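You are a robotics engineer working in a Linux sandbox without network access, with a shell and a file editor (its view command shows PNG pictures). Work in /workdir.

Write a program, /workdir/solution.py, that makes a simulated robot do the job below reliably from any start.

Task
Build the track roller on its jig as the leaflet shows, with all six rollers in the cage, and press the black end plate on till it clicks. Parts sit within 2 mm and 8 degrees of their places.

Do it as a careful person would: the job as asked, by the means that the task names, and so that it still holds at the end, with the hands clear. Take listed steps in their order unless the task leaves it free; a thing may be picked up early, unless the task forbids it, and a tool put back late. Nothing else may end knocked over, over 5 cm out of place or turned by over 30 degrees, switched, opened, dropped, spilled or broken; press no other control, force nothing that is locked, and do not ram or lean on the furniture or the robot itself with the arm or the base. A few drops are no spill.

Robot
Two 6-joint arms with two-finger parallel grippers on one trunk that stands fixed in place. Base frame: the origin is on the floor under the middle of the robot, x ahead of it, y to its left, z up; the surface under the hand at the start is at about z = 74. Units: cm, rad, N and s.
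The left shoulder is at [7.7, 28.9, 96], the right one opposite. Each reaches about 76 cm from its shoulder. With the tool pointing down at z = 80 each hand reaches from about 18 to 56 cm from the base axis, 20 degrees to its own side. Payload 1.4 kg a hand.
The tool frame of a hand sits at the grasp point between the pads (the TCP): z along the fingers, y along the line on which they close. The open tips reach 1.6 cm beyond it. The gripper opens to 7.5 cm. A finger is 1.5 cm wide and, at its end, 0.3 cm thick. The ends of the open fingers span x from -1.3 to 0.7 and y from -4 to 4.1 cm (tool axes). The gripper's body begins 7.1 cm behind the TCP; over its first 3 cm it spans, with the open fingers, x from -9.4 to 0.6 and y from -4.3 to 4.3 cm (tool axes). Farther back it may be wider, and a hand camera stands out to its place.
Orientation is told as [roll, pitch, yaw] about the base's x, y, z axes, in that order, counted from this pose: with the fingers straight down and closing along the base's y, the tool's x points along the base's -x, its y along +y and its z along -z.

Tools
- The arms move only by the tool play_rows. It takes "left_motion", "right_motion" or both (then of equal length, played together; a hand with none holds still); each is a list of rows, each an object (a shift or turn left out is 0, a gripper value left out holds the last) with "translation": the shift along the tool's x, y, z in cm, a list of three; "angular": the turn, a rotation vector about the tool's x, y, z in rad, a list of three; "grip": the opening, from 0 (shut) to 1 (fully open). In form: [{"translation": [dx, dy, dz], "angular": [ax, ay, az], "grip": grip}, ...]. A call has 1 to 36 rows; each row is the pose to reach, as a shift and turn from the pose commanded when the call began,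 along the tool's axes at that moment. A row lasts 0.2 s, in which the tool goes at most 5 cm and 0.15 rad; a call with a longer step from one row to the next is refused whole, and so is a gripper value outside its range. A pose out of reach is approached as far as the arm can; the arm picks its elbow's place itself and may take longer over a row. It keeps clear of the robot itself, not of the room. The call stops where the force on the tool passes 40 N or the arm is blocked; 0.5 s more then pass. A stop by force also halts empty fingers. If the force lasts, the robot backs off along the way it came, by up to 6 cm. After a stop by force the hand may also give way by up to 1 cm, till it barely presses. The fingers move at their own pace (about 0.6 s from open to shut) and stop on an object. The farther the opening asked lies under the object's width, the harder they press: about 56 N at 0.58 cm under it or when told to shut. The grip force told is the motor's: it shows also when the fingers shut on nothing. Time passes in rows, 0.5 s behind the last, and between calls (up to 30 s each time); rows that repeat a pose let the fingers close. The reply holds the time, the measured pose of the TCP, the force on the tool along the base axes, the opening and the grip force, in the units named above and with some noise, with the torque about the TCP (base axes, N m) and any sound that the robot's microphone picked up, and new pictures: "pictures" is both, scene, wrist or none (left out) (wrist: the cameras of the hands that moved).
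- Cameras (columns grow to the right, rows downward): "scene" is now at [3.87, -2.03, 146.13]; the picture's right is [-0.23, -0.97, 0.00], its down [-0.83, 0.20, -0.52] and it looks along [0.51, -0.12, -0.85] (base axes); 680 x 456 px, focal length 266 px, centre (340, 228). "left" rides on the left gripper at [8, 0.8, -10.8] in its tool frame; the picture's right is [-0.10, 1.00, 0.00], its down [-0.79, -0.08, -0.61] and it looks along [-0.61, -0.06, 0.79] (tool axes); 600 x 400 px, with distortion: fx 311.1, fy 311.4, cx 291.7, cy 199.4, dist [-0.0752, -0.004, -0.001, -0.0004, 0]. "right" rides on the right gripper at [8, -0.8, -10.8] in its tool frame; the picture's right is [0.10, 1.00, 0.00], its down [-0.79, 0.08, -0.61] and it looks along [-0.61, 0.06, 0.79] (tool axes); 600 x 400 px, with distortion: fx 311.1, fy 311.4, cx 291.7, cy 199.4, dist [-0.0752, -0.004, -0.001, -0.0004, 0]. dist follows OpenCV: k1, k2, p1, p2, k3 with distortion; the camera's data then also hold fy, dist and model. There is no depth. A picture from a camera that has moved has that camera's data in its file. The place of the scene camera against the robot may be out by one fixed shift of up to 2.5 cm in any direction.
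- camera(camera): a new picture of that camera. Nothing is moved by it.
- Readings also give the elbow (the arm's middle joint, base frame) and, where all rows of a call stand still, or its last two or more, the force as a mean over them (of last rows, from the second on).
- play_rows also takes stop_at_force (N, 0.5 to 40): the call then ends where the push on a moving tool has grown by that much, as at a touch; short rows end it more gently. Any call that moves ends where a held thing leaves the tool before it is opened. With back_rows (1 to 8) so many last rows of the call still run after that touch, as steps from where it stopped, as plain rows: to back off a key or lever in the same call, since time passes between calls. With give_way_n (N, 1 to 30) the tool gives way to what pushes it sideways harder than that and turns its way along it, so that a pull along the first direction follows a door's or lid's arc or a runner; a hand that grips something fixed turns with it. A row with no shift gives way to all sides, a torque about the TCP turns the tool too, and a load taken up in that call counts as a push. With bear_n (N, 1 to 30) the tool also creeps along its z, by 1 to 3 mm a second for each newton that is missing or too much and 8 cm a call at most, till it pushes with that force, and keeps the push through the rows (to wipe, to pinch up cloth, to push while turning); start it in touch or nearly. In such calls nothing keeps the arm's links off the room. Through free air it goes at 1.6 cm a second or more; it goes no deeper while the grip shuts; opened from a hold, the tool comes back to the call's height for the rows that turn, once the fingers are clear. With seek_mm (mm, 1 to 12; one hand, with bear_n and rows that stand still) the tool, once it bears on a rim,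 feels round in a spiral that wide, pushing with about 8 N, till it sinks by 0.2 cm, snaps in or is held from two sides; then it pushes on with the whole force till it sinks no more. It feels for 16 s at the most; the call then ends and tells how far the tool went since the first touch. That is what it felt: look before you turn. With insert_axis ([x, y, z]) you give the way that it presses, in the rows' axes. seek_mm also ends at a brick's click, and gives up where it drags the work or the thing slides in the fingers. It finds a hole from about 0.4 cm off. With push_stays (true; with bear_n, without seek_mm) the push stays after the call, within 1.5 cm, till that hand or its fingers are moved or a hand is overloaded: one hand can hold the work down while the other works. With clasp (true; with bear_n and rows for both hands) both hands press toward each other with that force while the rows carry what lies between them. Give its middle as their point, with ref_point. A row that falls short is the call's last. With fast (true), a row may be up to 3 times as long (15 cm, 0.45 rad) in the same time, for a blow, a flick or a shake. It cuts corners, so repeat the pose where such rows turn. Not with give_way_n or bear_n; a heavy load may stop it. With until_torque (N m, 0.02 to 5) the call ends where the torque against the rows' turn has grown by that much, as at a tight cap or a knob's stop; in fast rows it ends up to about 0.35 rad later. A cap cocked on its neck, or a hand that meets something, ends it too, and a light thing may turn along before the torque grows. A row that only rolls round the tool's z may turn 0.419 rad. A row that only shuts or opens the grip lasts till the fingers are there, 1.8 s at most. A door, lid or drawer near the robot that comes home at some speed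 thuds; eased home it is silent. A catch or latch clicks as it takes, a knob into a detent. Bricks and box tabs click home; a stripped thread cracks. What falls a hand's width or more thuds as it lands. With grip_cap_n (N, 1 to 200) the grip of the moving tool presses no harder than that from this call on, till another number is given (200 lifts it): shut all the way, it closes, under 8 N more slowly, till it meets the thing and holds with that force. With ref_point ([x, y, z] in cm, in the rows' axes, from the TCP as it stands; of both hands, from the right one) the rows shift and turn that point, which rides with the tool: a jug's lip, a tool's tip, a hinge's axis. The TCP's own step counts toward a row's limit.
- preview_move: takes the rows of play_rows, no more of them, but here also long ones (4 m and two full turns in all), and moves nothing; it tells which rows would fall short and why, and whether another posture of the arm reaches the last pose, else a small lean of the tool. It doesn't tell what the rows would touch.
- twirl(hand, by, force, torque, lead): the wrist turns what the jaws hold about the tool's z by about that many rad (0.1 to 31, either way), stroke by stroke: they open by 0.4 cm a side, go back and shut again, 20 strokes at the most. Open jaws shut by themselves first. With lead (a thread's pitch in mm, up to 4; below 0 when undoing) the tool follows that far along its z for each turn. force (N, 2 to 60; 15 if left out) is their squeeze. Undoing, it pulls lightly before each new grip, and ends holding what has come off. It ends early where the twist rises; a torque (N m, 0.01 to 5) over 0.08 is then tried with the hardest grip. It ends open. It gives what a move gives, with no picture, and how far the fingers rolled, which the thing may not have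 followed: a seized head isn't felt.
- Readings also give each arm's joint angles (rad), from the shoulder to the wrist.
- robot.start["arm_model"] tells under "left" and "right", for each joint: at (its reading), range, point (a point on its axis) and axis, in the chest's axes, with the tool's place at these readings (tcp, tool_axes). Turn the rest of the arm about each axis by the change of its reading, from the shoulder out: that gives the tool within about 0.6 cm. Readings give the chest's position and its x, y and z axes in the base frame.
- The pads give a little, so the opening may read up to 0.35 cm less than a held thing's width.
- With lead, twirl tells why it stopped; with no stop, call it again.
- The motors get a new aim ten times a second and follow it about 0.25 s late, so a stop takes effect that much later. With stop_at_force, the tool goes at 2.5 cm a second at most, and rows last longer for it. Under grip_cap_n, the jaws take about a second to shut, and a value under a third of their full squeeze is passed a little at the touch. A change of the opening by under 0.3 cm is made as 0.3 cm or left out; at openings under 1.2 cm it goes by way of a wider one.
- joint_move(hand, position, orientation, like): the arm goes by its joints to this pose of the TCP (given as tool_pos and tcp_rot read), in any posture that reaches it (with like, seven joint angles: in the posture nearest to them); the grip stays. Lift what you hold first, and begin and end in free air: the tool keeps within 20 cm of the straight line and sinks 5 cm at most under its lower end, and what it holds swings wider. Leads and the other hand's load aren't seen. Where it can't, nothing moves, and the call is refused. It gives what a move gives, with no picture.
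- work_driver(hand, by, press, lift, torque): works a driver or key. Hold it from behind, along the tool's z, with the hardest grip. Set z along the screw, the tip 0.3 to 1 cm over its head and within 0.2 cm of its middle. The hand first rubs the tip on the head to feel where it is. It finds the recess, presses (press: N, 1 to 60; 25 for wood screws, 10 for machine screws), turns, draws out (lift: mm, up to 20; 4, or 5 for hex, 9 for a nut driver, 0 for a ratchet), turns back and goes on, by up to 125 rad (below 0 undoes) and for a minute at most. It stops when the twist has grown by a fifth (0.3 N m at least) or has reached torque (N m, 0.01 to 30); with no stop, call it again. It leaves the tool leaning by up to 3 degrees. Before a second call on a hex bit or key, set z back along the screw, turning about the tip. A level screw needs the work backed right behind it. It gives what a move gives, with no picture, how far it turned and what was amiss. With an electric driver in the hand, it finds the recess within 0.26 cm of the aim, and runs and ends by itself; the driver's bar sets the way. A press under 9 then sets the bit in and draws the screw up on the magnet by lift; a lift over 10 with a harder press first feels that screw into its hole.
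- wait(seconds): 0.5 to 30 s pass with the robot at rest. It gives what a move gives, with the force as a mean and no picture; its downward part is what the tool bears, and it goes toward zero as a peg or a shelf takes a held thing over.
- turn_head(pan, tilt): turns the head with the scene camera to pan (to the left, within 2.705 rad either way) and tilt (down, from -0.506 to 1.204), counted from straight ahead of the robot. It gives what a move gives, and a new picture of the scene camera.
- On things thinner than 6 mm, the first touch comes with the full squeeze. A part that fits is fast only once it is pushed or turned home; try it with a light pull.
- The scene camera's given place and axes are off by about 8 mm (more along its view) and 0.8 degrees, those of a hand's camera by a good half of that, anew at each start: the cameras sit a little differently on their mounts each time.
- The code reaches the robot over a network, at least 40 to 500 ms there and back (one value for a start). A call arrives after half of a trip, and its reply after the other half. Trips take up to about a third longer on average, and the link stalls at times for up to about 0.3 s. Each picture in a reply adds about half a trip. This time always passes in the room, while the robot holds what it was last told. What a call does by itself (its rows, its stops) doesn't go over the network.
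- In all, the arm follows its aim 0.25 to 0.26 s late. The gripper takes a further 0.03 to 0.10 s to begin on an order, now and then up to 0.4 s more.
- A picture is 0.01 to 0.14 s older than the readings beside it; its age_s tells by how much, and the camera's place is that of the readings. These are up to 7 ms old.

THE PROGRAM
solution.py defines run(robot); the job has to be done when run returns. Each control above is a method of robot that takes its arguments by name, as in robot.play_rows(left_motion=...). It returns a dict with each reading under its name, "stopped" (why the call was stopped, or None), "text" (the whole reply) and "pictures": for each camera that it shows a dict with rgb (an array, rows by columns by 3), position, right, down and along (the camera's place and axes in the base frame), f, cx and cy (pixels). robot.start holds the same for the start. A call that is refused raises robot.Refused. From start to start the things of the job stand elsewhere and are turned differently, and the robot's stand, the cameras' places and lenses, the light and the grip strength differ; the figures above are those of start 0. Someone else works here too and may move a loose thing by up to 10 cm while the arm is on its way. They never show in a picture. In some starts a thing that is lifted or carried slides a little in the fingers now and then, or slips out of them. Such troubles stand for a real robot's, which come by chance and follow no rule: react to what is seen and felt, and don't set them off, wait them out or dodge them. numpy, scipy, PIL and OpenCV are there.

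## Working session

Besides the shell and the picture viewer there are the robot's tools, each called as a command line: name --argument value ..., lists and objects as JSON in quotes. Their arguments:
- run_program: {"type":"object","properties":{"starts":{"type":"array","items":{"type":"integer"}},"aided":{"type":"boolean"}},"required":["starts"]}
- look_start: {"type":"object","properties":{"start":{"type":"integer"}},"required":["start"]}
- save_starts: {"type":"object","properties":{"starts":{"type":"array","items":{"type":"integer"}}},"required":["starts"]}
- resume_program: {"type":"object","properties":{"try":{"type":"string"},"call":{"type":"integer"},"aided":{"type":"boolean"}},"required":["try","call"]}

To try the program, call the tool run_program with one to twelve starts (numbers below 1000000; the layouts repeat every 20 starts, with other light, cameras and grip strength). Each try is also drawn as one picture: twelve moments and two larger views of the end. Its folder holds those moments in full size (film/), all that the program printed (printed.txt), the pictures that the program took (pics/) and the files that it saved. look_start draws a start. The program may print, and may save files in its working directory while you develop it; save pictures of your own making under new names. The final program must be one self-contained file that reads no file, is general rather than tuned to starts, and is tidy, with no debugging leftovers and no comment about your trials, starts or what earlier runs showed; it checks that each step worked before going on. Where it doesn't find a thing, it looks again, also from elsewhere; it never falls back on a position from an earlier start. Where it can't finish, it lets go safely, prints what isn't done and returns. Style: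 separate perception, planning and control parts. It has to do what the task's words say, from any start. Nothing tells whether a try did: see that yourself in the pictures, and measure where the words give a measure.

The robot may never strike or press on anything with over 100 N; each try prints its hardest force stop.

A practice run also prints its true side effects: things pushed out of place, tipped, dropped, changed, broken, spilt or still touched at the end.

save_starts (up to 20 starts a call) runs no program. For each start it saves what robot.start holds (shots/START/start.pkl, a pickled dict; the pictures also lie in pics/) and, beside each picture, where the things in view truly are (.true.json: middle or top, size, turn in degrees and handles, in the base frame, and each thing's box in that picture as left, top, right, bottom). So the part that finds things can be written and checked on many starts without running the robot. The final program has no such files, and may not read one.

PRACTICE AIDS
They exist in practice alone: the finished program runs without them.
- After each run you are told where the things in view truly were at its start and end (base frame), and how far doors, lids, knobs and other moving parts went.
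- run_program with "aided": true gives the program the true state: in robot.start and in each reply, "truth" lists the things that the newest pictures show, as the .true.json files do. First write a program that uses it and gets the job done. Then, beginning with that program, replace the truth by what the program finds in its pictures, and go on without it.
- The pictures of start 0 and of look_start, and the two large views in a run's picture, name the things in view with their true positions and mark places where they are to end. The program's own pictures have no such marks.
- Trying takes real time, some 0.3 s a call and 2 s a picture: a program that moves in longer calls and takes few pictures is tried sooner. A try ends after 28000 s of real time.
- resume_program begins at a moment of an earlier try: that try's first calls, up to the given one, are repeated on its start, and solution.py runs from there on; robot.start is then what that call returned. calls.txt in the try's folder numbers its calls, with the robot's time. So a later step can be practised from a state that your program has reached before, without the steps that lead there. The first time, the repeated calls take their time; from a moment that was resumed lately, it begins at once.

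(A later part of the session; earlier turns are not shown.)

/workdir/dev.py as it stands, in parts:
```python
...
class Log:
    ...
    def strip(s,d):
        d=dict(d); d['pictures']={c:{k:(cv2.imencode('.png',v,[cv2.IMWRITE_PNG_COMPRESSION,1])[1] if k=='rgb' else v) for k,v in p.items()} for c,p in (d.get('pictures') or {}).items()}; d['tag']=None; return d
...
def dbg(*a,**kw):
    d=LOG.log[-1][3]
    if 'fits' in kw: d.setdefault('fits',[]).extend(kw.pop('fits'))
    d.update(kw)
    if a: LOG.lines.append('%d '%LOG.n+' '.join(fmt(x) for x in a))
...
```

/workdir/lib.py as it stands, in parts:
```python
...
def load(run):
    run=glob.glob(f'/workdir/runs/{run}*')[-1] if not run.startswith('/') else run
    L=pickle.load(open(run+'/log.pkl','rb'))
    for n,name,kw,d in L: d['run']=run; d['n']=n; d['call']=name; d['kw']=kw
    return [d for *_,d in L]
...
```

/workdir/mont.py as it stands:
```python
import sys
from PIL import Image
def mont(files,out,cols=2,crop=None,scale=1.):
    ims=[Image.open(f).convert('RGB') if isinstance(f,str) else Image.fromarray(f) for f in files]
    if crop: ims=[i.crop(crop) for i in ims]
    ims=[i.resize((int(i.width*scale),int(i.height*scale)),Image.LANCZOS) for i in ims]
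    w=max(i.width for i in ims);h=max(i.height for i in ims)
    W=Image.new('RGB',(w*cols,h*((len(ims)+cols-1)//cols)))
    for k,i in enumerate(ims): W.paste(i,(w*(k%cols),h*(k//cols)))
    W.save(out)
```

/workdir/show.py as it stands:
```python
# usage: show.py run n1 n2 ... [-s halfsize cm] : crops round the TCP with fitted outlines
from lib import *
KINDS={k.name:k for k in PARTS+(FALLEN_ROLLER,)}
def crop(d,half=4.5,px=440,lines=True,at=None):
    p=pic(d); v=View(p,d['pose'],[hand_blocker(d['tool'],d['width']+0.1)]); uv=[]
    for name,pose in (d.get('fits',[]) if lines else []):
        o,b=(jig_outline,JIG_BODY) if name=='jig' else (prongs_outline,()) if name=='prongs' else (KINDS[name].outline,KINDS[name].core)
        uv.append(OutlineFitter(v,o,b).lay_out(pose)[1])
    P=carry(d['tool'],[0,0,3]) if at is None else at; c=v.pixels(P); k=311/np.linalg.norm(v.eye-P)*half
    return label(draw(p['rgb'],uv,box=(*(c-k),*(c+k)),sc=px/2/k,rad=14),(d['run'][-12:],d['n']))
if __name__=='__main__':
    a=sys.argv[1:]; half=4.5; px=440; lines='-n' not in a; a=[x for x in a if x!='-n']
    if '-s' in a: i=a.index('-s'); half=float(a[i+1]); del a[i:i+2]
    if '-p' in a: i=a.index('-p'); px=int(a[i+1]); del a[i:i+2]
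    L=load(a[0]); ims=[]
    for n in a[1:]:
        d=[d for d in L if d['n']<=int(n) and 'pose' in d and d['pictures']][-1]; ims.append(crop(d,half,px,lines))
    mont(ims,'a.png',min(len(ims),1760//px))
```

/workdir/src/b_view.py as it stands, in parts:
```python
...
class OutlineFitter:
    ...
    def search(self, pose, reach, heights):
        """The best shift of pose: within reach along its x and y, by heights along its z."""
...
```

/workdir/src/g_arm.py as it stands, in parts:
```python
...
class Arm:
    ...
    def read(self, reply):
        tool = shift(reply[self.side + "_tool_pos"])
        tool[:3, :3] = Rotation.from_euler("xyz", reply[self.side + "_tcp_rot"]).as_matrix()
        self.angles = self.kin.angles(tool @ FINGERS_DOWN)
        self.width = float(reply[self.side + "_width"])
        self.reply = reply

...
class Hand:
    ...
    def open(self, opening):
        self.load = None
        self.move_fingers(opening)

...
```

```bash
        dbg('TAKE', kind.name, thing.foot, move.side, round(move.cost, 1), np.degrees(move.take), np.degrees(move.put)) #dbg
        self.move, thing.pose = move, upright(thing.foot, yaw)
        grasp = self.aim_at(thing, tilt)
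        hand.stroke(grasp)
        hand.move_fingers(0)
        dbg('  shut', hand.arm.width, 10 * (place_of(hand.tool) - place_of(grasp))) #dbg
        if not -0.45 < hand.arm.width - kind.grip_width < 0.25:
            hand.open(kind.opening)
            raise Mishap(f"the fingers missed the {kind.name}")
        hand.load = Thing(kind, invert(hand.tool) @ thing.pose)
        hand.load.pose[1, 3] = 0
        if kind is not FALLEN_ROLLER:
            self.note_load(hand.view(), False)
        self.bench.loose.remove(thing)
        hand.rise(kind.height + 0.5)

    def note_load(self, view, loose):
        """Notes how the view shows the held part to sit in the fingers."""
        hand = self.hand
        fit = sight_load(view, hand.load.kind, hand.carried.pose, loose)
        if shows_part(fit, hand.load.kind):
            hand.load.pose = invert(hand.tool) @ fit.pose

    def set_down(self, move):
        """Puts the held part on the table, standing it up if the move is meant to."""
        hand, (yaw, tilt) = self.hand, move.put
        kind, spot = hand.load.kind, place_of(move.goal)
        if tilt == move.take[1]:
            tool = upright(spot, yaw) @ invert(hand.load.pose)
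        else:
            kind, tool = ROLLER, righted_pose(move.take[1], spot, yaw, tilt)
        self.mover.approach(shift(1.0 * Z) @ tool)
        hand.stroke(shift(-0.15 * Z) @ tool, 0.2)
        dbg('  down', spot, 10 * (place_of(hand.tool) - place_of(tool))) #dbg
        hand.view() #dbg
        hand.open(kind.opening)
        self.bench.confirm(Thing(kind, upright(spot, yaw), sure=True))
        hand.rise(kind.height + 1.0)

    def align(self, goal, loose):
        """Brings the held part just above the work, by sight. Gives the tool's pose with
        the part at the goal."""
        hand, bench, kind = self.hand, self.bench, self.hand.load.kind
        above = (TABLE + kind.entry + 0.55 - goal[2, 3]) * Z
        self.mover.approach(shift(above + (0.9 if kind is ROLLER else 0.3) * Z) @ goal @ invert(hand.load.pose))
        for attempt in range(6):
            view = hand.view() if attempt or not loose else self.mover.look()
            self.note_load(view, loose and not attempt)
            jig = sight_jig(view, bench, bodies([hand.carried]))
            if jig is None:
                raise Mishap("the jig doesn't show")
            wanted = jig.pose @ invert(bench.jig) @ goal
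            if kind is ROLLER:
                wanted = shift(sight_gap(view, jig.pose, bodies([hand.carried, bench.built[0]]))) @ wanted
            tool = wanted @ invert(hand.load.pose)
            off = place_of(invert(wanted) @ hand.carried.pose)
            dbg('  off', 10 * off) #dbg
            if attempt and np.hypot(*off[:2]) < 0.04 + 0.015 * attempt:
                break
            hand.settle(shift(jig.pose[:3, :3] @ above) @ tool)
        return tool

    def lower(self, tool):
        """Lowers the held part into the work, a little at a time. Tells whether it went in."""
        hand, kind = self.hand, self.hand.load.kind
        depth = kind.entry - kind.seat - kind.fall
        for height in np.r_[np.arange(depth - 0.6, 0.3, -1.1), 0]:
            hand.stroke(shift(height * Z) @ tool)
            dbg('  in', height, 10 * (place_of(hand.tool) - place_of(tool) - height * Z), hand.arm.reply[hand.side + '_contact_force']) #dbg
            short = place_of(hand.tool) - place_of(tool) - height * Z
            if short[2] > (0.33 if height or kind is ROLLER else 0.65) or np.hypot(*short[:2]) > 0.45:
                return False
        return True

    def feel_height(self):
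        """A held part that rests on the work is at a known height, which tells how far
        along the line of sight it sits in the fingers."""
        hand, kind = self.hand, self.hand.load.kind
        view = hand.view()
        self.note_load(view, False)
        jig = sight_jig(view, self.bench, bodies([hand.carried]))
        if jig:
            pose = hand.carried.pose
            gap = (invert(jig.pose) @ pose)[2, 3] - (kind.entry - 0.04)
            sight = carry(pose, kind.height * Z) - view.eye
            dbg('  felt', 10 * gap, place_of(invert(jig.pose) @ pose)) #dbg
            if -0.3 < gap < 0.6:
                hand.load.pose = invert(hand.tool) @ shift(-gap * sight / sight[2]) @ pose

    def insert(self, move):
        """Fits the held part on the jig and lets go of it."""
        hand, kind = self.hand, self.hand.load.kind
        for attempt, offset in enumerate(((0, 0), (0, 0), (0.1, 0), (-0.1, 0), (0, 0.12), (0, -0.12))):
            goal = upright(place_of(move.goal), move.put[0]) @ shift([*offset, 0])
            if self.lower(self.align(goal, not attempt)):
                hand.open(release_opening(kind))
                hand.rise(3.0)
                return
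            if kind is ROLLER:
                self.feel_height()
            hand.rise(TABLE + kind.entry + 1.5 - hand.carried.foot[2])
        raise Mishap(f"the {kind.name} doesn't go in")

    def press(self, force):
        """Presses the end plate down with the fingertips. Tells whether it clicked."""
        side, tool = self.mover.planner.pressing(self.mover.side)
        if side is None:
            raise Stuck("the end plate can't be reached from above")
        hand, above = self.mover.use(side), shift(1.3 * Z)
        self.mover.go(hand.angles(shift(RISE * Z) @ above @ tool))
        hand.open(PRESS_OPENING)
        hand.enter(above @ tool)
        self.mover.look()
        hand.settle(above @ tool, 0.1)
        hand.stroke(tool)
        dbg('  touch', 10 * (place_of(hand.tool) - place_of(tool)), hand.arm.reply[hand.side + '_contact_force']) #dbg
        hand.view() #dbg
        clicked = hand.bear(force)
        dbg('  pressed', 10 * (place_of(hand.tool) - place_of(tool))) #dbg
        hand.rise(3.0)
        hand.view() #dbg
        return clicked

    def free_hand(self):
        """After a mishap: puts down what is still held, and lifts the hand clear."""
        hand = self.hand
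        if hand is None:
            return
        if hand.load and not hand.holds:
            fallen = self.bench.ground(hand.carried.foot)
            self.bench.loose.append(Thing(hand.load.part, upright(fallen)))
            hand.load = None
        hand.rise(2.5)
        if hand.load:
            move = self.mover.planner.unloading(hand.side, hand.carried, self.move.take[1])
            if move.side is None:
                raise Stuck(f"there is no room for the {hand.load.kind.name}")
            self.set_down(move)

# ======================================================================================
# The job
# ======================================================================================


class Job:
    """The leaflet's steps, each checked, and tried again if it went wrong."""

    STEPS = (RACE, CAGE, TYRE) + (ROLLER,) * 6 + (END_PLATE,)

    def __init__(self, robot):
        hands = {side: Hand(robot, side) for side in ("right", "left")}
        for hand in hands.values():
            hand.follow(hand.arm.rows_between(hand.arm.goal, hand.rest, 2.5))
        view, jig = look_from_head(robot, HEAD_AIMS)
        if view is None:
            raise Stuck("the jig is not to be seen")
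        self.bench = Bench(view, jig)
        self.mover = Mover(hands, self.bench)
        self.planner = self.mover.planner
        self.scout, self.handler = Scout(robot, self.mover), Handler(self.mover)

    def persist(self, step, *arguments):
        """Repeats a step until it tells that it is done."""
        trouble = None
        for _ in range(12):
            try:
                if trouble:
                    self.handler.free_hand()
                    trouble = None
                if step(*arguments):
                    return
            except Mishap as mishap:
                trouble = mishap
                dbg('MISHAP', mishap) #dbg
        raise Stuck(trouble or "a step keeps on failing")

    def calibrate(self):
        views = [view for side in self.mover.hands for view in self.scout.calibrate(side)[::2]]
        self.bench.survey_jig(views)
        return True

    def put_aside(self, thing):
        """Moves a part to where it is easier to take, and stands it up if it has fallen."""
        move = self.planner.righting(thing) if thing.kind is FALLEN_ROLLER else Move(np.inf)
        if move.cost > Planner.TOO_COSTLY:
            move = self.planner.relay(thing, self.mover.side)
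        if move.side is None:
            raise Stuck(f"the {thing.kind.name} is out of reach")
        self.handler.take(thing, move)
        self.handler.set_down(move)

    def clear_jig(self):
        """Moves away a roller that is in the way of the work. Done when there is none."""
        for thing in self.bench.loose:
            if thing.part is ROLLER and apart(thing.foot, self.bench.axis) < 7.5:
                found = self.scout.examine(thing)
                if found:
                    self.put_aside(found)
                return False
        return True

    def mount(self, kind):
        """Brings a part a step nearer to its seat. Done when it is seen to sit there."""
        thing = None
        if self.disturbed:
            seats = self.bench.seats(kind)
            thing = self.scout.inspect(kind, seats)
            self.disturbed = False
            if thing and is_seated(thing, seats):
                self.bench.build_in(thing)
                return True
            if thing:
                self.bench.confirm(thing)
        thing = thing or self.scout.find(kind)
        move = self.planner.mounting(thing, self.mover.side)
        if move.cost > Planner.TOO_COSTLY:
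            self.put_aside(thing)
        else:
            self.handler.take(thing, move)
            self.disturbed = True
            self.handler.insert(move)
        return False

    def press_home(self):
        return self.handler.press(30) or True

    def build(self):
        self.disturbed = False
        self.persist(self.calibrate)
        self.persist(self.clear_jig)
        for kind in self.STEPS:
            self.persist(self.mount, kind)
        self.persist(self.press_home)
        self.mover.park()


def run(robot):
    try:
        Job(robot).build()
    except (Stuck, Mishap) as trouble:
        print("Not done:", trouble)

E
python - <<'E'
import os; os.chdir('/workdir')
def sub(f,a,b,cnt=1):
    s=open(f).read(); assert a in s,(f,a); open(f,'w').write(s.replace(a,b,cnt))
sub('src/h_job.py','''            thing.pose = relocate(hand.view() if attempt else self.mover.look(), self.bench, thing)
            if thing.pose is None:
                thing.pose = upright(place_of(grasp @ invert(grasp_pose(kind, 0 * Z, 0.0, tilt))))
                raise Mishap(f"the {kind.name} is no longer there")
''','''            pose = relocate(hand.view() if attempt else self.mover.look(), self.bench, thing)
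            if pose is None:
                raise Mishap(f"the {kind.name} is no longer there")
            thing.pose = pose
''')
sub('src/e2_close.py','''def sight_jig(view, bench, blockers=()):''','''def relocate(view, bench, thing):
    """A known part's pose in the terms of the view, or None if it has gone. Where the view
    can't tell, the pose stands."""
    if not in_sight(view, thing.foot[None] + thing.kind.height * Z, [in_platform])[0]:
        return thing.pose
    if thing.kind is FALLEN_ROLLER:
        pose = spot_fallen_roller(view, thing.foot)
        if pose is None or apart(place_of(pose), thing.foot) > 0.8:
            return None
        return pose @ turn(2, np.pi * ((invert(thing.pose) @ pose)[0, 0] < 0))
    fit = locate(view, thing.kind, thing.pose, bodies(bench.built), known=True)
    return fit.pose if shows_part(fit, thing.kind) else None


def sight_jig(view, bench, blockers=()):''')
sub('src/c_jig.py','''# ======================================================================================
# Perception: the robot''','''def find_jig(view):
    """The jig's pose in a view of the whole bench, or None."""
    rough = spot_jig(view, (42, 0), 32)
    if rough is None:
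        return None
    fitter = OutlineFitter(view, jig_outline, JIG_BODY)
    fit = max((fitter.fit(rough @ turn(2, angle), [1, 1, 1.2, 0.01, 0.01, 0.1], windows=(2, 2, 1.5, 1.5))
               for angle in (0, np.pi / 2)), key=lambda fit: fit.support)
    return fit.pose if fit.support > 0.55 else None


def sight_jig_roughly(view, jig, anywhere):
    """How the jig shows to a camera whose pose is only roughly known; None if it doesn't."""
    guess = spot_jig(view, place_of(jig), 14) if anywhere else jig
    if guess is None:
        return None
    guess = upright(place_of(guess), heading_of(jig) + wrap(heading_of(guess) - heading_of(jig), np.pi / 2))
    fit = OutlineFitter(view, jig_outline, JIG_BODY).fit(
        guess, [2, 2, 1.5, 0.06, 0.06, 0.08], 2.0, (-1, 0, 1), (8, 6, 4, 3, 2, 2))
    return fit if fit.support > 0.6 else None

# ======================================================================================
# Perception: the robot''')
sub('src/e1_survey.py','''    def solids(self''','''    def build_in(self, thing):
        """Takes a part as seated on the jig."""
        foot = np.r_[(thing.foot if thing.kind is ROLLER else self.axis)[:2], TABLE + thing.kind.seat]
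        self.built.append(Thing(thing.kind, upright(foot, heading_of(thing.pose)), sure=True))
        self.loose = [other for other in self.loose
                      if self.missing(other.part) and apart(other.foot, self.axis) > 3]

    def solids(self''')
sub('src/f_plan.py','''    def viewpoint(self''','''    def pressing(self, last_side=None):
        """The arm and tool pose in which the fingertips stand on the seated end plate."""
        yaws = np.radians(np.arange(0, 360, 10))
        tools = hand_pose(self.bench.axis + (END_PLATE.seat + END_PLATE.height + TIP) * Z, yaws, 0 * yaws)
        return self.cheapest(tools, {side: self.cost(side, shift(0.6 * Z) @ tools, PRESS_OPENING)
                                     + 0.5 * (side != last_side) for side in self.models})

    @staticmethod
    def cheapest(tools, costs):
        """The arm and pose of the least cost; Nones if no arm can take any."""
        side = min(costs, key=lambda side: costs[side].min())
        return (side, tools[costs[side].argmin()]) if np.isfinite(costs[side].min()) else (None, None)

    def sweep(self):
        """Points whose close views cover the job's part of the bench, the nearest first."""
        points = carry(self.bench.jig, [(x, y, 0) for x in (-20, -7, 9) for y in (-17, 0, 17)])
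        points[:, 0] = np.maximum(points[:, 0], PLATFORM + 5)
        return [point + 5 * Z for point in points]

    def viewpoint(self''')
sub('src/f_plan.py','''        costs = {side: self.cost(side, tools, FULL_OPENING, rise=RISE) + extra + 1.5 * (side != last_side)
                 for side in self.models}
        side = min(costs, key=lambda side: costs[side].min())
        return (side, tools[costs[side].argmin()]) if np.isfinite(costs[side].min()) else (None, None)
''','''        return self.cheapest(tools, {side: self.cost(side, tools, FULL_OPENING, rise=RISE) + extra
                                     + 1.5 * (side != last_side) for side in self.models})
''')
sub('src/f_plan.py','RISE = 2.5\n','RISE = 2.5\nPRESS_OPENING = 3.0\n')
sub('src/f_plan.py','rng.uniform(18, 30, (4000, 1))','rng.uniform(18, 27, (4000, 1))')
sub('src/f_plan.py','[thing.kind.height for thing in bench.loose if bench.missing(thing.kind) > 0] + [2.0]','[kind.height for kind in PARTS if bench.missing(kind) - (load is not None and kind is load.kind)] + [2.0]')
sub('src/f_plan.py','''load: points that
        ride with the tool."""''','''load: the part
        that rides with the tool."""''')
sub('src/f_plan.py','''        spots = carried(tools, hand_points(opening) if load is None else np.vstack([hand_points(opening), load]))
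''','''        points = hand_points(opening)
        if load:
            points = np.vstack([points, carry(load.pose, load.kind.radius * spoke(np.arange(8) * np.pi / 4))])
        spots = carried(tools, points)
''')
sub('src/h_job.py','''        hand, load = self.hand, self.hand.load
        points = load and carry(load.pose, load.kind.radius * spoke(np.arange(8) * np.pi / 4))
        hand.follow(self.planner.route(hand.side, hand.arm.goal, angles, hand.arm.width, points))''','''        hand = self.hand
        hand.follow(self.planner.route(hand.side, hand.arm.goal, angles, hand.arm.width, hand.load))''')
E
sh mk.sh; python -m pyflakes solution.py 2>/dev/null | head
```

```text
(no output)
```

run_program --starts '[105,102]' --aided true

```text
start 105: the program ran to its end; ended at 1461 s after 508 calls; force stops 0; side effects: none; picture: runs/018_start105/film.png
truly, at the start (base frame, cm): flanged inner race middle [29.8, 15.5, 75.8], turned 60.0 degrees; brass cage middle [51.2, 12.9, 74.9], turned 57.0 degrees; steel tyre middle [39.9, 27.2, 75.2], turned -58.0 degrees; bearing roller middle [26.6, -2.7, 75.0], turned 120.0 degrees; bearing roller middle [26.1, 7.1, 75.0], turned -175.0 degrees; bearing roller middle [59.1, -4.8, 75.0], turned 134.0 degrees; bearing roller middle [57.8, -10.6, 75.0], turned -77.0 degrees; bearing roller middle [50.5, -4.7, 75.0], turned -139.0 degrees; bearing roller middle [41.1, 17.6, 75.0], turned 157.0 degrees; black end plate middle [51.0, 2.3, 74.4], turned 7.0 degrees; green hose plug middle [33.9, 38.9, 74.7], turned -180.0 degrees; red steel type middle [44.9, -29.7, 77.0], turned 0.0 degrees; blue hose plug middle [42.9, 36.4, 74.7], turned -180.0 degrees; blue steel type middle [44.9,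 -56.3, 77.0], turned 0.0 degrees; green steel type middle [44.9, -25.3, 77.0], turned -90.0 degrees; white steel type middle [49.7, -29.7, 77.0], turned -180.0 degrees
truly, at the end (base frame, cm): flanged inner race middle [43.8, 3.6, 77.8], turned 87.0 degrees; steel tyre middle [43.8, 3.5, 77.7], turned -48.0 degrees; black end plate middle [43.8, 3.6, 79.3], turned -43.0 degrees; green hose plug middle [33.9, 38.9, 74.7], turned -180.0 degrees; red hose plug middle [38.4, 51.9, 74.7], turned -180.0 degrees; blue hose plug middle [42.9, 36.4, 74.7], turned -180.0 degrees; yellow hose plug middle [47.4, 49.9, 74.7], turned -180.0 degrees; blue steel type middle [44.9, -56.3, 77.0], turned 0.0 degrees; orange steel type middle [44.9, -60.7, 77.0], turned -90.0 degrees; red steel type middle [44.9, -29.7, 77.0], turned 0.0 degrees; type block middle [47.3, -58.5, 75.1], turned -90.0 degrees; yellow steel type middle [49.7, -56.3, 77.0], turned -90.0 degrees; green steel type middle [44.9, -25.3, 77.0], turned -90.0 degrees; white steel type middle [49.7, -29.7, 77.0], turned -180.0 degrees; type block middle [47.3, -27.5, 75.1], turned -90.0 degrees; brass wedge middle [55.8, -48.0, 77.2], turned -90.0 degrees

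start 102: the program ran to its end; ended at 1122 s after 431 calls; force stops 0; side effects: none; picture: runs/018_start102/film.png
truly, at the start (base frame, cm): flanged inner race middle [23.1, -4.2, 75.8], turned 9.0 degrees; brass cage middle [27.1, 9.2, 74.9], turned 0.0 degrees; steel tyre middle [43.6, 14.6, 75.2], turned -7.0 degrees; bearing roller middle [50.3, 5.2, 75.0], turned -9.0 degrees; bearing roller middle [46.6, -4.8, 75.0], turned 47.0 degrees; bearing roller middle [45.8, -12.5, 75.0], turned 32.0 degrees; bearing roller middle [38.8, 5.5, 74.6], turned -12.0 degrees; bearing roller middle [40.2, -20.5, 75.0], turned 65.0 degrees; bearing roller middle [44.1, -23.7, 75.0], turned 18.0 degrees; black end plate middle [44.7, 1.2, 74.4], turned -108.0 degrees; roller block middle [32.3, -15.0, 74.6], turned -90.0 degrees; green steel type middle [34.9, -30.3, 77.0], turned -90.0 degrees; purple steel type middle [39.7, -30.3, 77.0], turned -90.0 degrees; red steel type middle [34.9, -34.7, 77.0], turned 0.0 degrees; type block middle [37.3, -32.5, 75.1], turned -90.0 degrees; white steel type middle [39.7, -34.7, 77.0], turned -180.0 degrees
truly, at the end (base frame, cm): flanged inner race middle [33.8, -1.5, 77.8], turned -169.0 degrees; brass cage middle [33.8, -1.5, 77.4], turned 91.0 degrees; steel tyre middle [33.8, -1.5, 77.7], turned -36.0 degrees; bearing roller middle [35.2, -0.6, 77.8], turned 173.0 degrees; bearing roller middle [33.9, -3.2, 77.8], turned -150.0 degrees; bearing roller middle [35.2, -2.4, 77.8], turned -117.0 degrees; bearing roller middle [32.4, -2.4, 77.8], turned 20.0 degrees; bearing roller middle [32.3, -0.7, 77.8], turned -114.0 degrees; black end plate middle [33.8, -1.5, 79.3], turned -97.0 degrees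; red steel type middle [34.9, -34.7, 77.0], turned 0.0 degrees; red hose plug middle [28.4, 46.9, 74.7], turned -180.0 degrees; blue steel type middle [34.9, -61.3, 77.0], turned 0.0 degrees; green steel type middle [34.9, -30.3, 77.0], turned -90.0 degrees; green hose plug middle [23.9, 33.9, 74.7], turned -180.0 degrees; orange steel type middle [34.9, -65.7, 77.0], turned -90.0 degrees; white steel type middle [39.7, -34.7, 77.0], turned -180.0 degrees
```

```bash
cd /workdir && cat > ev.py <<'E'
# usage: ev.py runprefix : condensed events
import sys,glob,re
for r in sorted(glob.glob(f'/workdir/runs/{sys.argv[1]}*')):
    print('==',r.split('/')[-1],open(r+'/printed.txt').read().strip()[-200:])
    for l in open(r+'/dbg.txt'):
        if re.search(sys.argv[2] if len(sys.argv)>2 else 'MISHAP|STOP|felt|Trace|Error|down',l): print('  ',l.rstrip()[:int(sys.argv[3]) if len(sys.argv)>3 else 150])
E
python ev.py 018 'MISHAP|STOP|felt|Trace|Error|down|TAKE|touch|pressed|  in|recog' 120; grep -A28 bear runs/018_start102/dbg.txt | cut -c1-400
```

```text
== 018_start102 
   70 recognise inner race [21.2 -4.8 74.0] 0.99 [[1.00 [0.0 0.0 0.0]]]
   70 TAKE inner race [21.2 -4.7 74.0] left 1.50 [30.0 -12.0] [210.0 -12.0]
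   94   in 1.40 [0.4 -1.0 2.4] [-1.00 0.50 0.00]
   95   in 0.00 [-0.2 0.2 1.1] [0.20 0.40 3.60]
   106 recognise cage [24.8 8.4 74.0] 1.00 [[1.00 [0.0 0.2 0.0]]]
   106 TAKE cage [25.5 8.6 74.0] left 2.30 [299.3 0.0] [29.5 0.0]
   122   in 2.70 [-0.5 -0.1 -0.2] [0.20 0.00 0.10]
   123   in 1.60 [-0.1 -0.2 0.6] [0.80 -0.30 0.20]
   124   in 0.50 [-0.3 -0.2 0.7] [-0.50 -0.60 0.20]
   125   in 0.00 [-0.3 0.0 2.3] [-0.40 -0.60 2.80]
   136 recognise tyre [42.2 14.0 74.0] 0.86 [[0.86 [0.0 0.0 0.0]]]
   136 TAKE tyre [42.1 14.0 74.0] left 1.10 [350.0 8.0] [320.0 8.0]
   163   in 1.50 [-0.4 1.1 0.5] [-0.80 -0.70 -1.10]
   164   in 0.40 [-0.1 0.7 1.1] [-1.10 -0.50 -0.50]
   165   in 0.00 [-0.4 0.8 3.5] [-0.40 -0.70 4.20]
   175 recognise roller [36.5 4.8 74.0] 1.00 [[0.88 [0.8 0.0 0.0]]]
   175 TAKE fallen roller [37.3 4.8 74.0] left 1.20 [74.7 -25.0] [330.0 50.0]
   188   down [37.6 11.2 74.0] [0.8 0.6 -1.9]
   195 recognise roller [37.6 11.2 74.0] 1.00 [[0.97 [0.0 0.2 0.0]]]
   195 TAKE roller [37.6 11.4 74.0] left 3.20 [60.0 0.0] [210.0 0.0]
   217   in 0.45 [-0.1 -0.5 7.7] [-1.00 0.00 6.50]
   218   felt 2.18 [-1.4 -0.9 5.1]
   227   in 0.45 [0.7 -0.2 0.5] [0.80 -1.30 1.30]
   228   in 0.00 [-0.1 0.4 0.2] [-0.50 -0.80 0.80]
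   239 recognise roller [38.2 -21.4 74.0] 0.97 [[0.93 [0.2 0.0 0.0]]]
   239 TAKE roller [38.5 -21.4 74.0] right 3.20 [320.0 0.0] [140.0 0.0]
   257   in 0.45 [0.9 -0.9 0.1] [-0.10 -0.40 0.30]
   258   in 0.00 [1.2 -0.3 1.0] [0.00 -0.50 0.30]
   269 recognise roller [44.0 -13.2 74.0] 0.95 [[0.97 [0.0 0.0 0.0]]]
   269 TAKE roller [44.1 -13.3 74.0] right 3.20 [110.0 0.0] [320.0 0.0]
   287   in 0.45 [-0.9 -0.4 -1.1] [0.10 0.30 0.00]
   288   in 0.00 [-1.1 -0.6 0.8] [0.60 0.60 1.10]
   300 recognise roller [48.8 4.4 74.0] 0.94 [[0.98 [0.0 0.2 0.0]]]
   300 TAKE roller [48.8 4.6 74.0] left 3.90 [220.0 -12.0] [40.0 -12.0]
   323   in 0.45 [0.2 0.3 0.7] [-0.60 0.10 0.10]
   324   in 0.00 [0.0 0.7 1.0] [0.50 -0.30 0.90]
   336 recognise roller [45.0 -5.6 74.0] 0.92 [[0.99 [0.0 0.0 0.0]]]
   338 TAKE roller [45.1 -5.6 74.0] right 3.80 [290.0 0.0] [90.0 0.0]
   357   in 0.45 [0.4 -0.1 1.4] [1.30 -0.20 0.80]
   358   in 0.00 [0.1 -0.2 1.3] [-0.70 -0.50 1.40]
   369 recognise roller [42.2 -24.6 74.0] 0.91 [[0.94 [0.2 0.0 0.0]]]
   369 TAKE roller [42.4 -24.7 74.0] right 3.20 [90.0 0.0] [100.0 0.0]
   388   in 0.45 [-0.0 -1.1 0.5] [0.20 0.80 0.50]
   389   in 0.00 [0.1 -1.2 0.7] [0.10 -1.00 3.00]
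   400 recognise end plate [42.8 0.4 74.0] 1.00 [[1.00 [0.2 -0.2 0.0]]]
   400 TAKE end plate [43.1 0.4 74.0] right 1.90 [40.0 15.0] [50.0 15.0]
   414   in 0.00 [-0.1 -0.6 3.1] [0.70 -0.70 4.50]
   426   touch [-1.0 -1.0 2.1] [-0.10 -1.00 5.00]
   428   pressed [-2.3 -2.0 -5.8]
== 018_start105 
   70 recognise inner race [31.4 14.4 74.0] 1.00 [[1.00 [0.0 0.0 0.0]]]
   70 TAKE inner race [31.4 14.3 74.0] left 1.10 [350.0 8.0] [30.0 8.0]
   95   in 1.40 [-0.2 -0.0 0.1] [-1.20 -0.30 -0.80]
   96   in 0.00 [-0.1 -0.0 1.8] [0.50 0.10 3.30]
   107 recognise cage [52.0 11.4 74.0] 1.00 [[1.00 [0.4 0.0 0.0]]]
   107 TAKE cage [53.0 11.9 74.0] left 2.70 [238.3 0.0] [30.4 0.0]
   129   in 2.70 [0.7 -0.4 0.4] [-1.10 0.30 -0.70]
   130   in 1.60 [0.8 -0.7 9.5] [1.10 0.00 6.40]
   148   in 2.70 [0.6 0.3 0.9] [-0.10 -0.10 0.20]
   149   in 1.60 [-0.2 0.4 0.7] [1.00 0.30 0.30]
   150   in 0.50 [0.1 0.3 0.8] [0.10 -0.20 0.30]
   151   in 0.00 [0.0 0.4 2.0] [-0.10 0.40 4.00]
   162 recognise tyre [41.4 26.2 74.0] 0.87 [[0.68 [0.0 0.0 0.0]]]
   162 TAKE tyre [41.5 26.3 74.0] left 1.10 [10.0 8.0] [30.0 8.0]
   183   in 1.50 [0.6 -0.4 0.3] [-0.40 -0.30 -1.20]
   184   in 0.40 [0.5 0.1 -0.2] [1.10 -0.10 -0.70]
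   185   in 0.00 [0.8 0.0 0.5] [0.10 -0.30 -1.20]
   202 recognise roller [52.2 -5.8 74.0] 0.93 [[0.94 [0.0 0.0 0.0]]]
   202 TAKE roller [52.3 -5.8 74.0] right 5.10 [30.0 15.0] [30.0 15.0]
   224   in 0.45 [-0.5 0.4 0.6] [0.90 -0.20 0.60]
   225   in 0.00 [-0.4 0.1 0.9] [0.40 -0.20 0.70]
   236 recognise roller [27.6 6.0 74.0] 0.90 [[0.89 [0.0 0.0 0.0]]]
   236 TAKE roller [27.6 6.0 74.0] right 3.70 [330.0 -12.0] [290.0 -12.0]
   262   in 0.45 [-0.8 0.4 3.8] [-0.50 -1.50 4.20]
   263   felt -3.02 [-0.1 -1.6 4.6]
   270   in 0.45 [-1.4 -1.0 1.8] [0.10 -1.70 2.60]
   271   in 0.00 [-1.3 -1.0 5.9] [-0.40 -2.30 4.30]
   272   felt -8.71 [-0.0 -1.7 4.0]
   280   in 0.45 [0.5 0.6 1.7] [1.30 -1.20 2.70]
   281   in 0.00 [-0.4 0.1 1.5] [0.70 -0.80 3.60]
   293 recognise roller [42.8 16.6 74.0] 0.88 [[0.95 [0.0 0.0 0.0]]]
   293 TAKE roller [42.9 16.6 74.0] left 3.40 [70.0 0.0] [80.0 0.0]
   312   in 0.45 [0.6 -1.1 0.1] [0.90 -0.40 0.00]
   313   in 0.00 [0.7 -1.1 1.7] [-0.60 0.10 0.70]
   325 recognise roller [28.2 -3.8 74.0] 0.85 [[0.56 [0.0 -0.2 0.0]]]
   325 TAKE roller [28.2 -3.9 74.0] left 3.90 [30.0 0.0] [40.0 0.0]
   351   in 0.45 [-0.3 -0.5 3.3] [-0.70 -0.60 0.90]
   352   felt -2.42 [1.4 0.8 4.6]
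   368   in 0.45 [0.3 -0.0 8.5] [0.60 0.80 5.60]
   369   felt 2.87 [1.4 0.9 5.1]
   380   in 0.45 [-1.1 -0.5 1.3] [0.10 -0.30 0.90]
   381   in 0.00 [-0.8 -0.7 0.7] [-0.90 0.40 1.50]
   393 recognise roller [59.4 -11.6 74.0] 0.84 [[0.88 [0.2 -0.2 0.0]]]
   393 TAKE roller [59.7 -11.7 74.0] right 7.00 [20.0 22.0] [350.0 22.0]
   421   in 0.45 [-1.2 -0.1 1.2] [0.10 -0.50 1.40]
   422   in 0.00 [-0.1 0.3 3.1] [-0.90 -0.70 2.30]
   433 recognise roller [60.8 -5.8 74.0] 0.84 [[0.99 [0.0 -0.2 0.0]]]
   433 TAKE roller [60.9 -6.0 74.0] right 8.90 [30.0 29.0] [340.0 29.0]
   456   in 0.45 [1.2 0.3 1.2] [0.70 0.30 1.20]
   457   in 0.00 [0.9 0.3 1.9] [0.00 0.20 2.50]
   468 recognise end plate [52.4 1.2 74.0] 1.00 [[1.00 [0.2 -0.2 0.0]]]
   470 TAKE end plate [52.8 1.2 74.0] left 4.20 [10.0 22.0] [330.0 22.0]
   490   in 0.00 [0.0 -0.0 2.8] [-0.90 -0.90 3.10]
   503   touch [-0.3 0.4 2.1] [0.60 0.10 3.30]
   505   pressed [-2.2 -0.4 -2.4]
428   bear t: 1112.3
left_tool_pos: [18.14, 47.64, 101.92]
left_tcp_rot: [0.014, -0.131, 0.951]
left_contact_force: [0.7, 0.5, 0.2]
left_mean force: [0.13, 0.13, -0.08]
left_wrist_torque: [-0.01, 0.01, 0.05]
left_width: 7.45
left_grasp_force: 0.0
left_joint angles: [-0.955, -0.162, 0.0, 1.803, 1.368, 1.585, -0.003]
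left_elbow: [4.7, 28.18, 122.09]
right_tool_pos: [33.3, -1.26, 80.67]
right_tcp_rot: [-0.004, 0.023, -0.852]
right_contact_force: [-2.3, -6.9, 30.3]
right_mean force: [-1.51, -5.69, 24.5]
right_wrist_torque: [-0.25, -0.14, -0.05]
right_width: 3.02
right_grasp_force: 0.1
right_joint angles: [0.689, 0.637, 0.0, 1.696, 0.81, 1.548, 1.541]
right_elbow: [19.7, -18.71, 117.22]
right joints allow a turn about the tool's z of: [0.349, -3.665]
chest position: [-0.01, -0.01, 96.0]
chest axes: [[1.0, 0.0, 0.0004], [0.0, 1.0, 0.0002], [-0.0004, -0.0002, 1.0]]
head pan, tilt: [0.002, 1.101]
heard: snap [stopped text t left_tool_pos left_tcp_rot left_contact_force left_mean force left_wrist_torque left_width left_grasp_force left_joint angles left_elbow right_tool_pos right_tcp_rot right_contact_force right_mean force right_wrist_torque right_width right_grasp_force right_joint angles right_elbow right joints allow a turn about the tool's z of chest position chest axes head pan, tilt 
428   pressed [-2.3 -2.0 -5.8]
```

View /workdir/runs/018_start102/film.png

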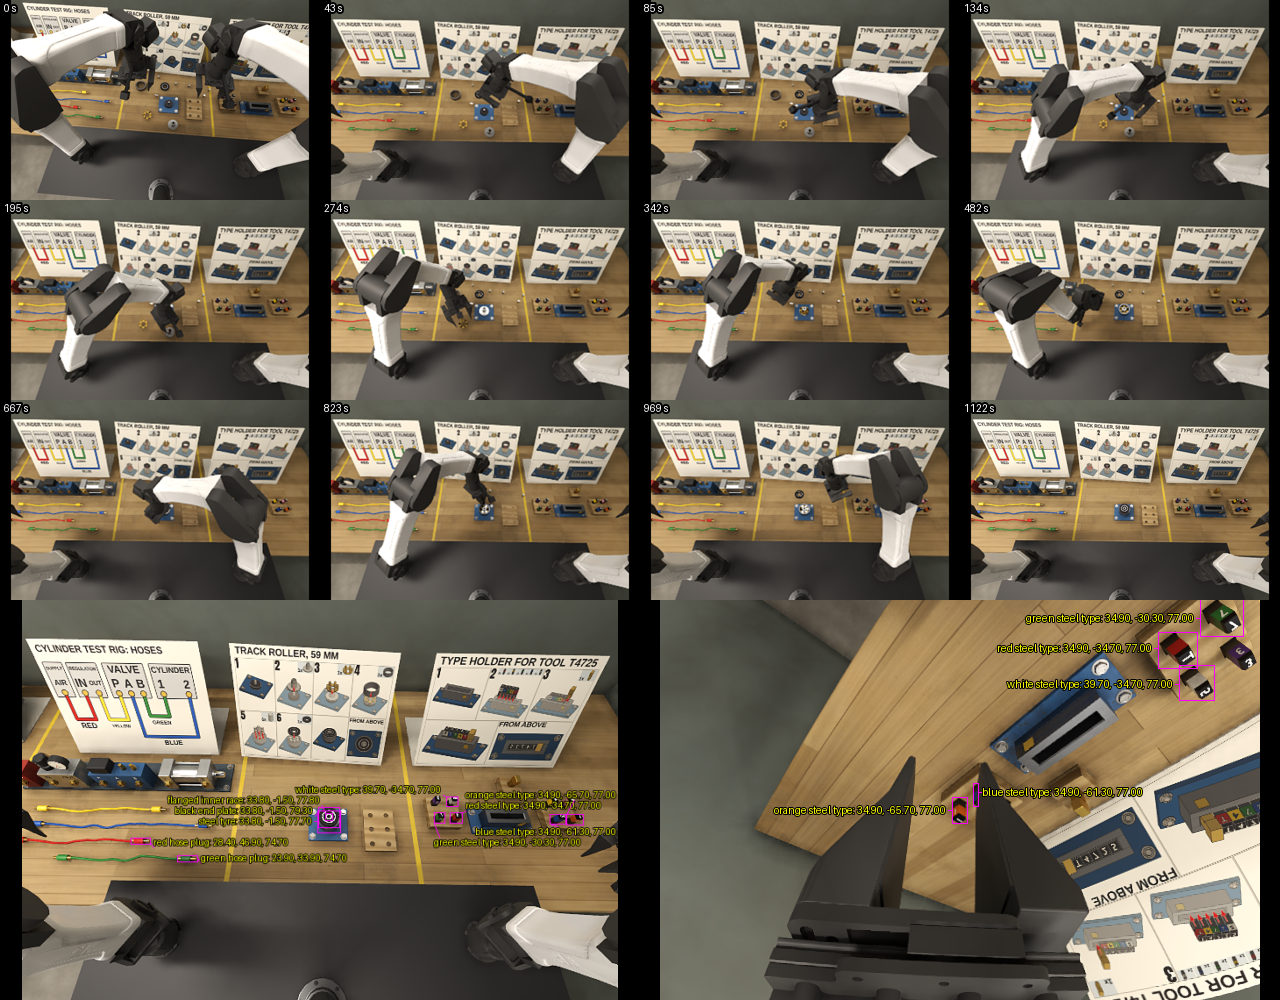

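```bash
cd /workdir && grep -a "heard" runs/018_start105/dbg.txt | cut -c1-60; python - <<'E'
from lib import *
for r in ('018_start105','018_start102'):
    for d in load(r):
        if 'heard' in d['text']: print(r,d['n'],d['text'][d['text'].index('heard'):][:80],d.get('heard'))
E
python show.py 018_start105 261 263 272 131 352 369 504 507 -s 4 ; grep " work" runs/018_start105/dbg.txt | cut -c1-110
```

```text
heard: snap [stopped text t left_tool_pos left_tcp_rot left_
018_start105 505 heard: snap snap
018_start102 428 heard: snap snap
103 work inner race 0.00 0.70 1.00 [-0.3 0.1 0.2 -0.4 0.4 -0.0]
103 work inner race 1.14 0.64 1.00 [0.7 0.4 7.1 0.1 0.2 -0.0]
103 work inner race 1.90 0.51 1.00 [-0.1 -1.1 13.7 -2.2 2.5 -0.0]
158 work cage 0.00 0.67 0.90 [0.7 -0.1 1.9 -0.2 0.2 -0.0]
158 work cage 1.92 0.61 0.94 [0.5 -0.2 15.4 0.9 4.0 1.2]
158 work cage 3.20 0.45 1.00 [0.6 0.1 24.4 1.2 1.1 -0.1]
192 work tyre 0.00 0.70 1.00 [0.2 -0.1 4.2 0.4 -0.8 0.0]
192 work tyre 1.20 0.69 1.00 [0.6 -0.3 5.0 0.0 -1.9 0.0]
192 work tyre 2.00 0.27 1.00 [-0.9 0.6 19.8 -0.6 -1.0 0.0]
197 work tyre 0.00 0.62 1.00 [-1.6 -0.5 3.3 1.5 -1.1 0.0]
197 work tyre 1.20 0.32 1.00 [-0.3 -0.3 9.7 -1.4 1.5 -0.0]
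197 work tyre 2.00 0.26 1.00 [-0.5 -0.7 17.5 1.0 -1.1 -0.0]
231 work roller 0.00 0.84 1.00 [-0.3 0.6 0.6 -1.0 -0.4 0.0]
231 work roller 1.26 0.57 1.00 [-1.0 0.6 11.5 -0.7 -0.9 0.0]
231 work roller 2.10 0.27 1.00 [0.8 -0.4 22.3 0.4 0.8 0.0]
288 work roller 0.00 0.90 1.00 [0.7 0.0 0.4 -0.2 0.7 0.0]
288 work roller 1.26 0.69 1.00 [0.6 1.2 10.0 -0.9 0.6 -0.0]
288 work roller 2.10 0.45 1.00 [-0.7 0.5 21.5 -0.7 -0.7 -0.0]
320 work roller 0.00 0.79 1.00 [0.1 -0.4 -0.6 0.3 0.2 -0.0]
320 work roller 1.26 0.54 1.00 [0.4 -1.3 11.9 1.3 0.4 0.0]
320 work roller 2.10 0.54 1.00 [-0.1 -1.4 20.9 1.4 -0.1 0.0]
388 work roller 0.00 0.75 1.00 [0.3 -0.3 0.3 0.3 0.3 -0.0]
388 work roller 1.26 0.62 1.00 [-0.6 -0.2 11.6 0.2 -0.7 0.0]
388 work roller 2.10 0.64 1.00 [0.3 0.5 21.6 -0.5 0.4 0.0]
429 work roller 0.00 0.79 1.00 [1.2 -0.2 -0.0 0.2 1.2 -0.0]
429 work roller 1.26 0.60 1.00 [1.0 0.2 13.3 -0.2 1.1 -0.0]
429 work roller 2.10 0.60 1.00 [1.4 0.3 20.5 -0.3 1.3 -0.0]
464 work roller 0.00 0.49 1.00 [-0.4 0.5 0.6 -0.3 -0.6 -0.0]
464 work roller 1.26 0.47 1.00 [-1.3 0.2 10.9 -0.3 -1.2 0.0]
464 work roller 2.10 0.28 1.00 [-0.6 -0.2 20.4 0.2 -0.6 -0.0]
496 work end plate 0.00 0.99 1.00 [-0.1 0.1 1.5 -0.0 0.5 0.0]
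496 work end plate 0.48 0.99 1.00 [0.0 0.1 1.9 0.1 0.1 0.0]
496 work end plate 0.80 0.99 1.00 [0.1 0.2 2.1 0.2 -0.1 0.0]
```

View /workdir/a.png

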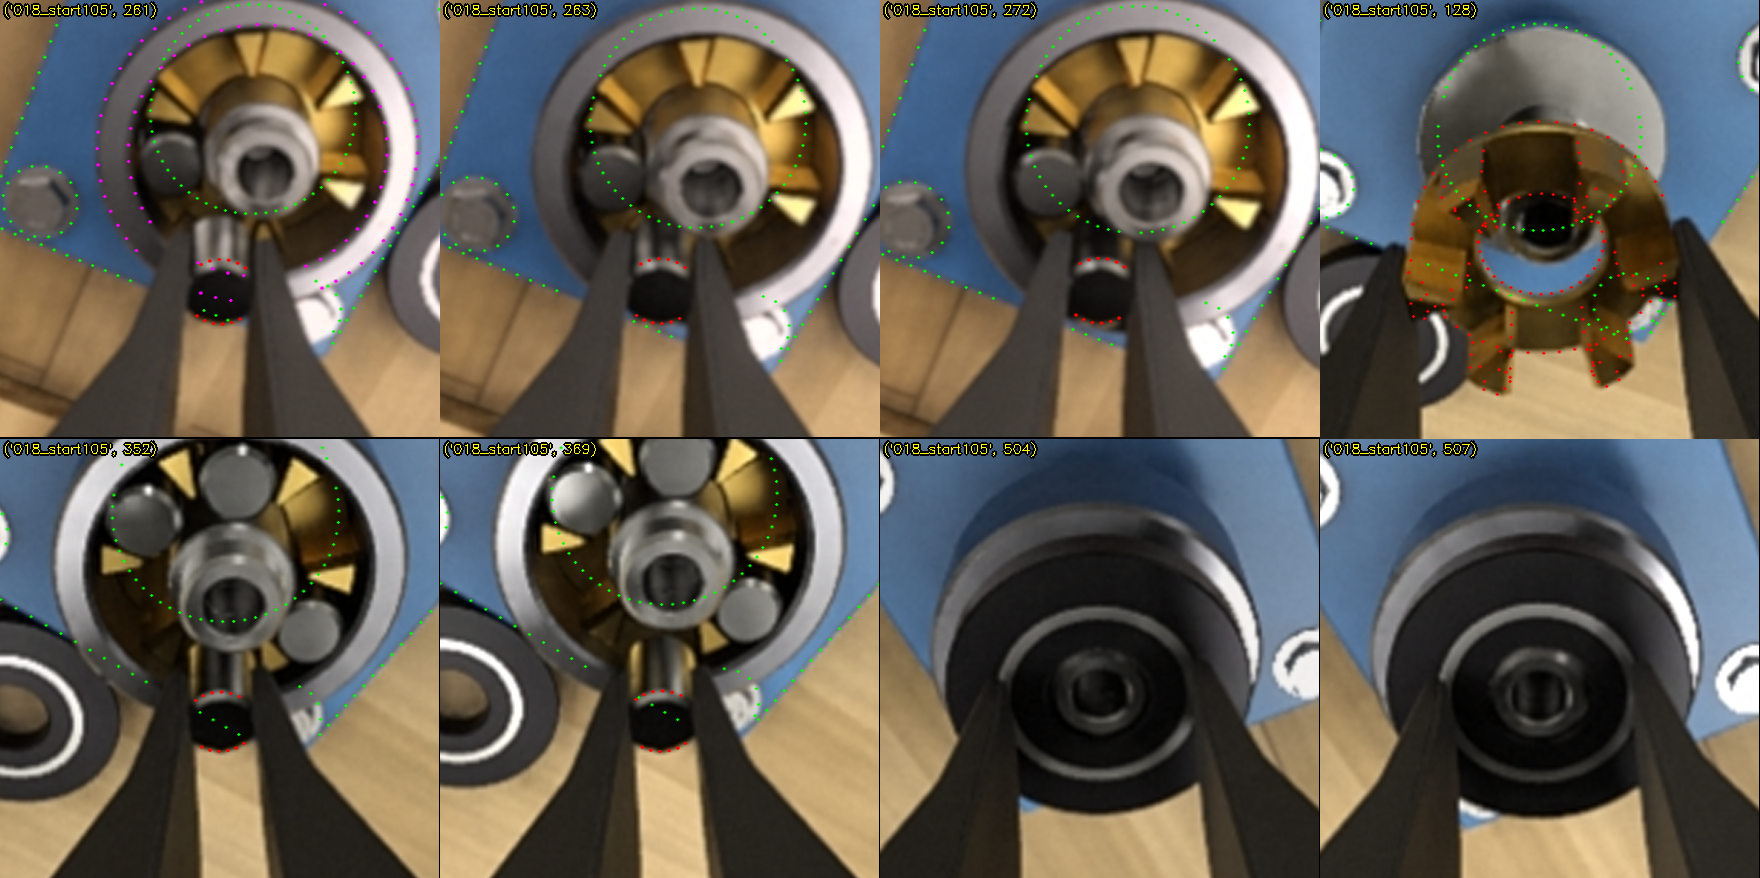

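```bash
cd /workdir && python - <<'E'
from lib import *
for r,s,a in (('018_start105','left',502),('018_start102','right',425)):
    for d in load(r)[a:]:
        print(d['n'],d['t'],d[s+'_tool_pos'],d[s+'_contact_force'],d['stopped'],len(d['kw'][s+'_motion']),np.round(d['kw'][s+'_motion'][-1]['translation'],2))
E
```

```text
502 1441.6 [43.65, 3.77, 82.67] [-0.3, 0.7, 0.8] None 16 [0.   0.06 0.74]
503 1443.4 [43.59, 3.84, 81.47] [0.6, 0.1, 3.3] None 5 [-0.09 -0.01  1.41]
504 1444.4 [43.59, 3.84, 81.47] [-1.2, 1.0, 4.1] None 1 [0. 0. 0.]
505 1450.5 [43.41, 3.75, 81.05] [-4.4, 6.2, 30.2] None 25 [0. 0. 0.]
506 1452.5 [43.49, 3.71, 81.28] [0.8, 4.0, 16.0] None 6 [ 0.41 -0.18 -4.11]
507 1453.5 [43.49, 3.71, 81.28] [0.2, 3.5, 16.5] None 1 [0. 0. 0.]
508 1460.7 [18.66, 47.2, 96.55] [0.9, 1.0, -0.3] None 31 [-29.28  40.71 -19.07]
425 1104.1 [33.51, -1.08, 82.61] [0.2, 0.0, 0.2] None 16 [ 0.14 -0.56  0.71]
426 1105.7 [33.43, -1.16, 81.46] [-0.1, -1.0, 5.0] None 5 [0.02 0.01 1.35]
427 1106.6 [33.43, -1.16, 81.45] [0.5, -0.5, 5.7] None 1 [0. 0. 0.]
428 1112.3 [33.3, -1.26, 80.67] [-2.3, -6.9, 30.3] None 25 [0. 0. 0.]
429 1114.1 [33.44, -1.18, 81.26] [0.6, -3.0, 16.0] None 6 [ 0.08  0.36 -3.97]
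430 1114.9 [33.44, -1.18, 81.26] [1.2, -3.3, 15.7] None 1 [0. 0. 0.]
431 1121.8 [18.3, -47.68, 97.41] [1.4, -0.7, 0.9] None 31 [-24.54 -41.94 -18.81]
```

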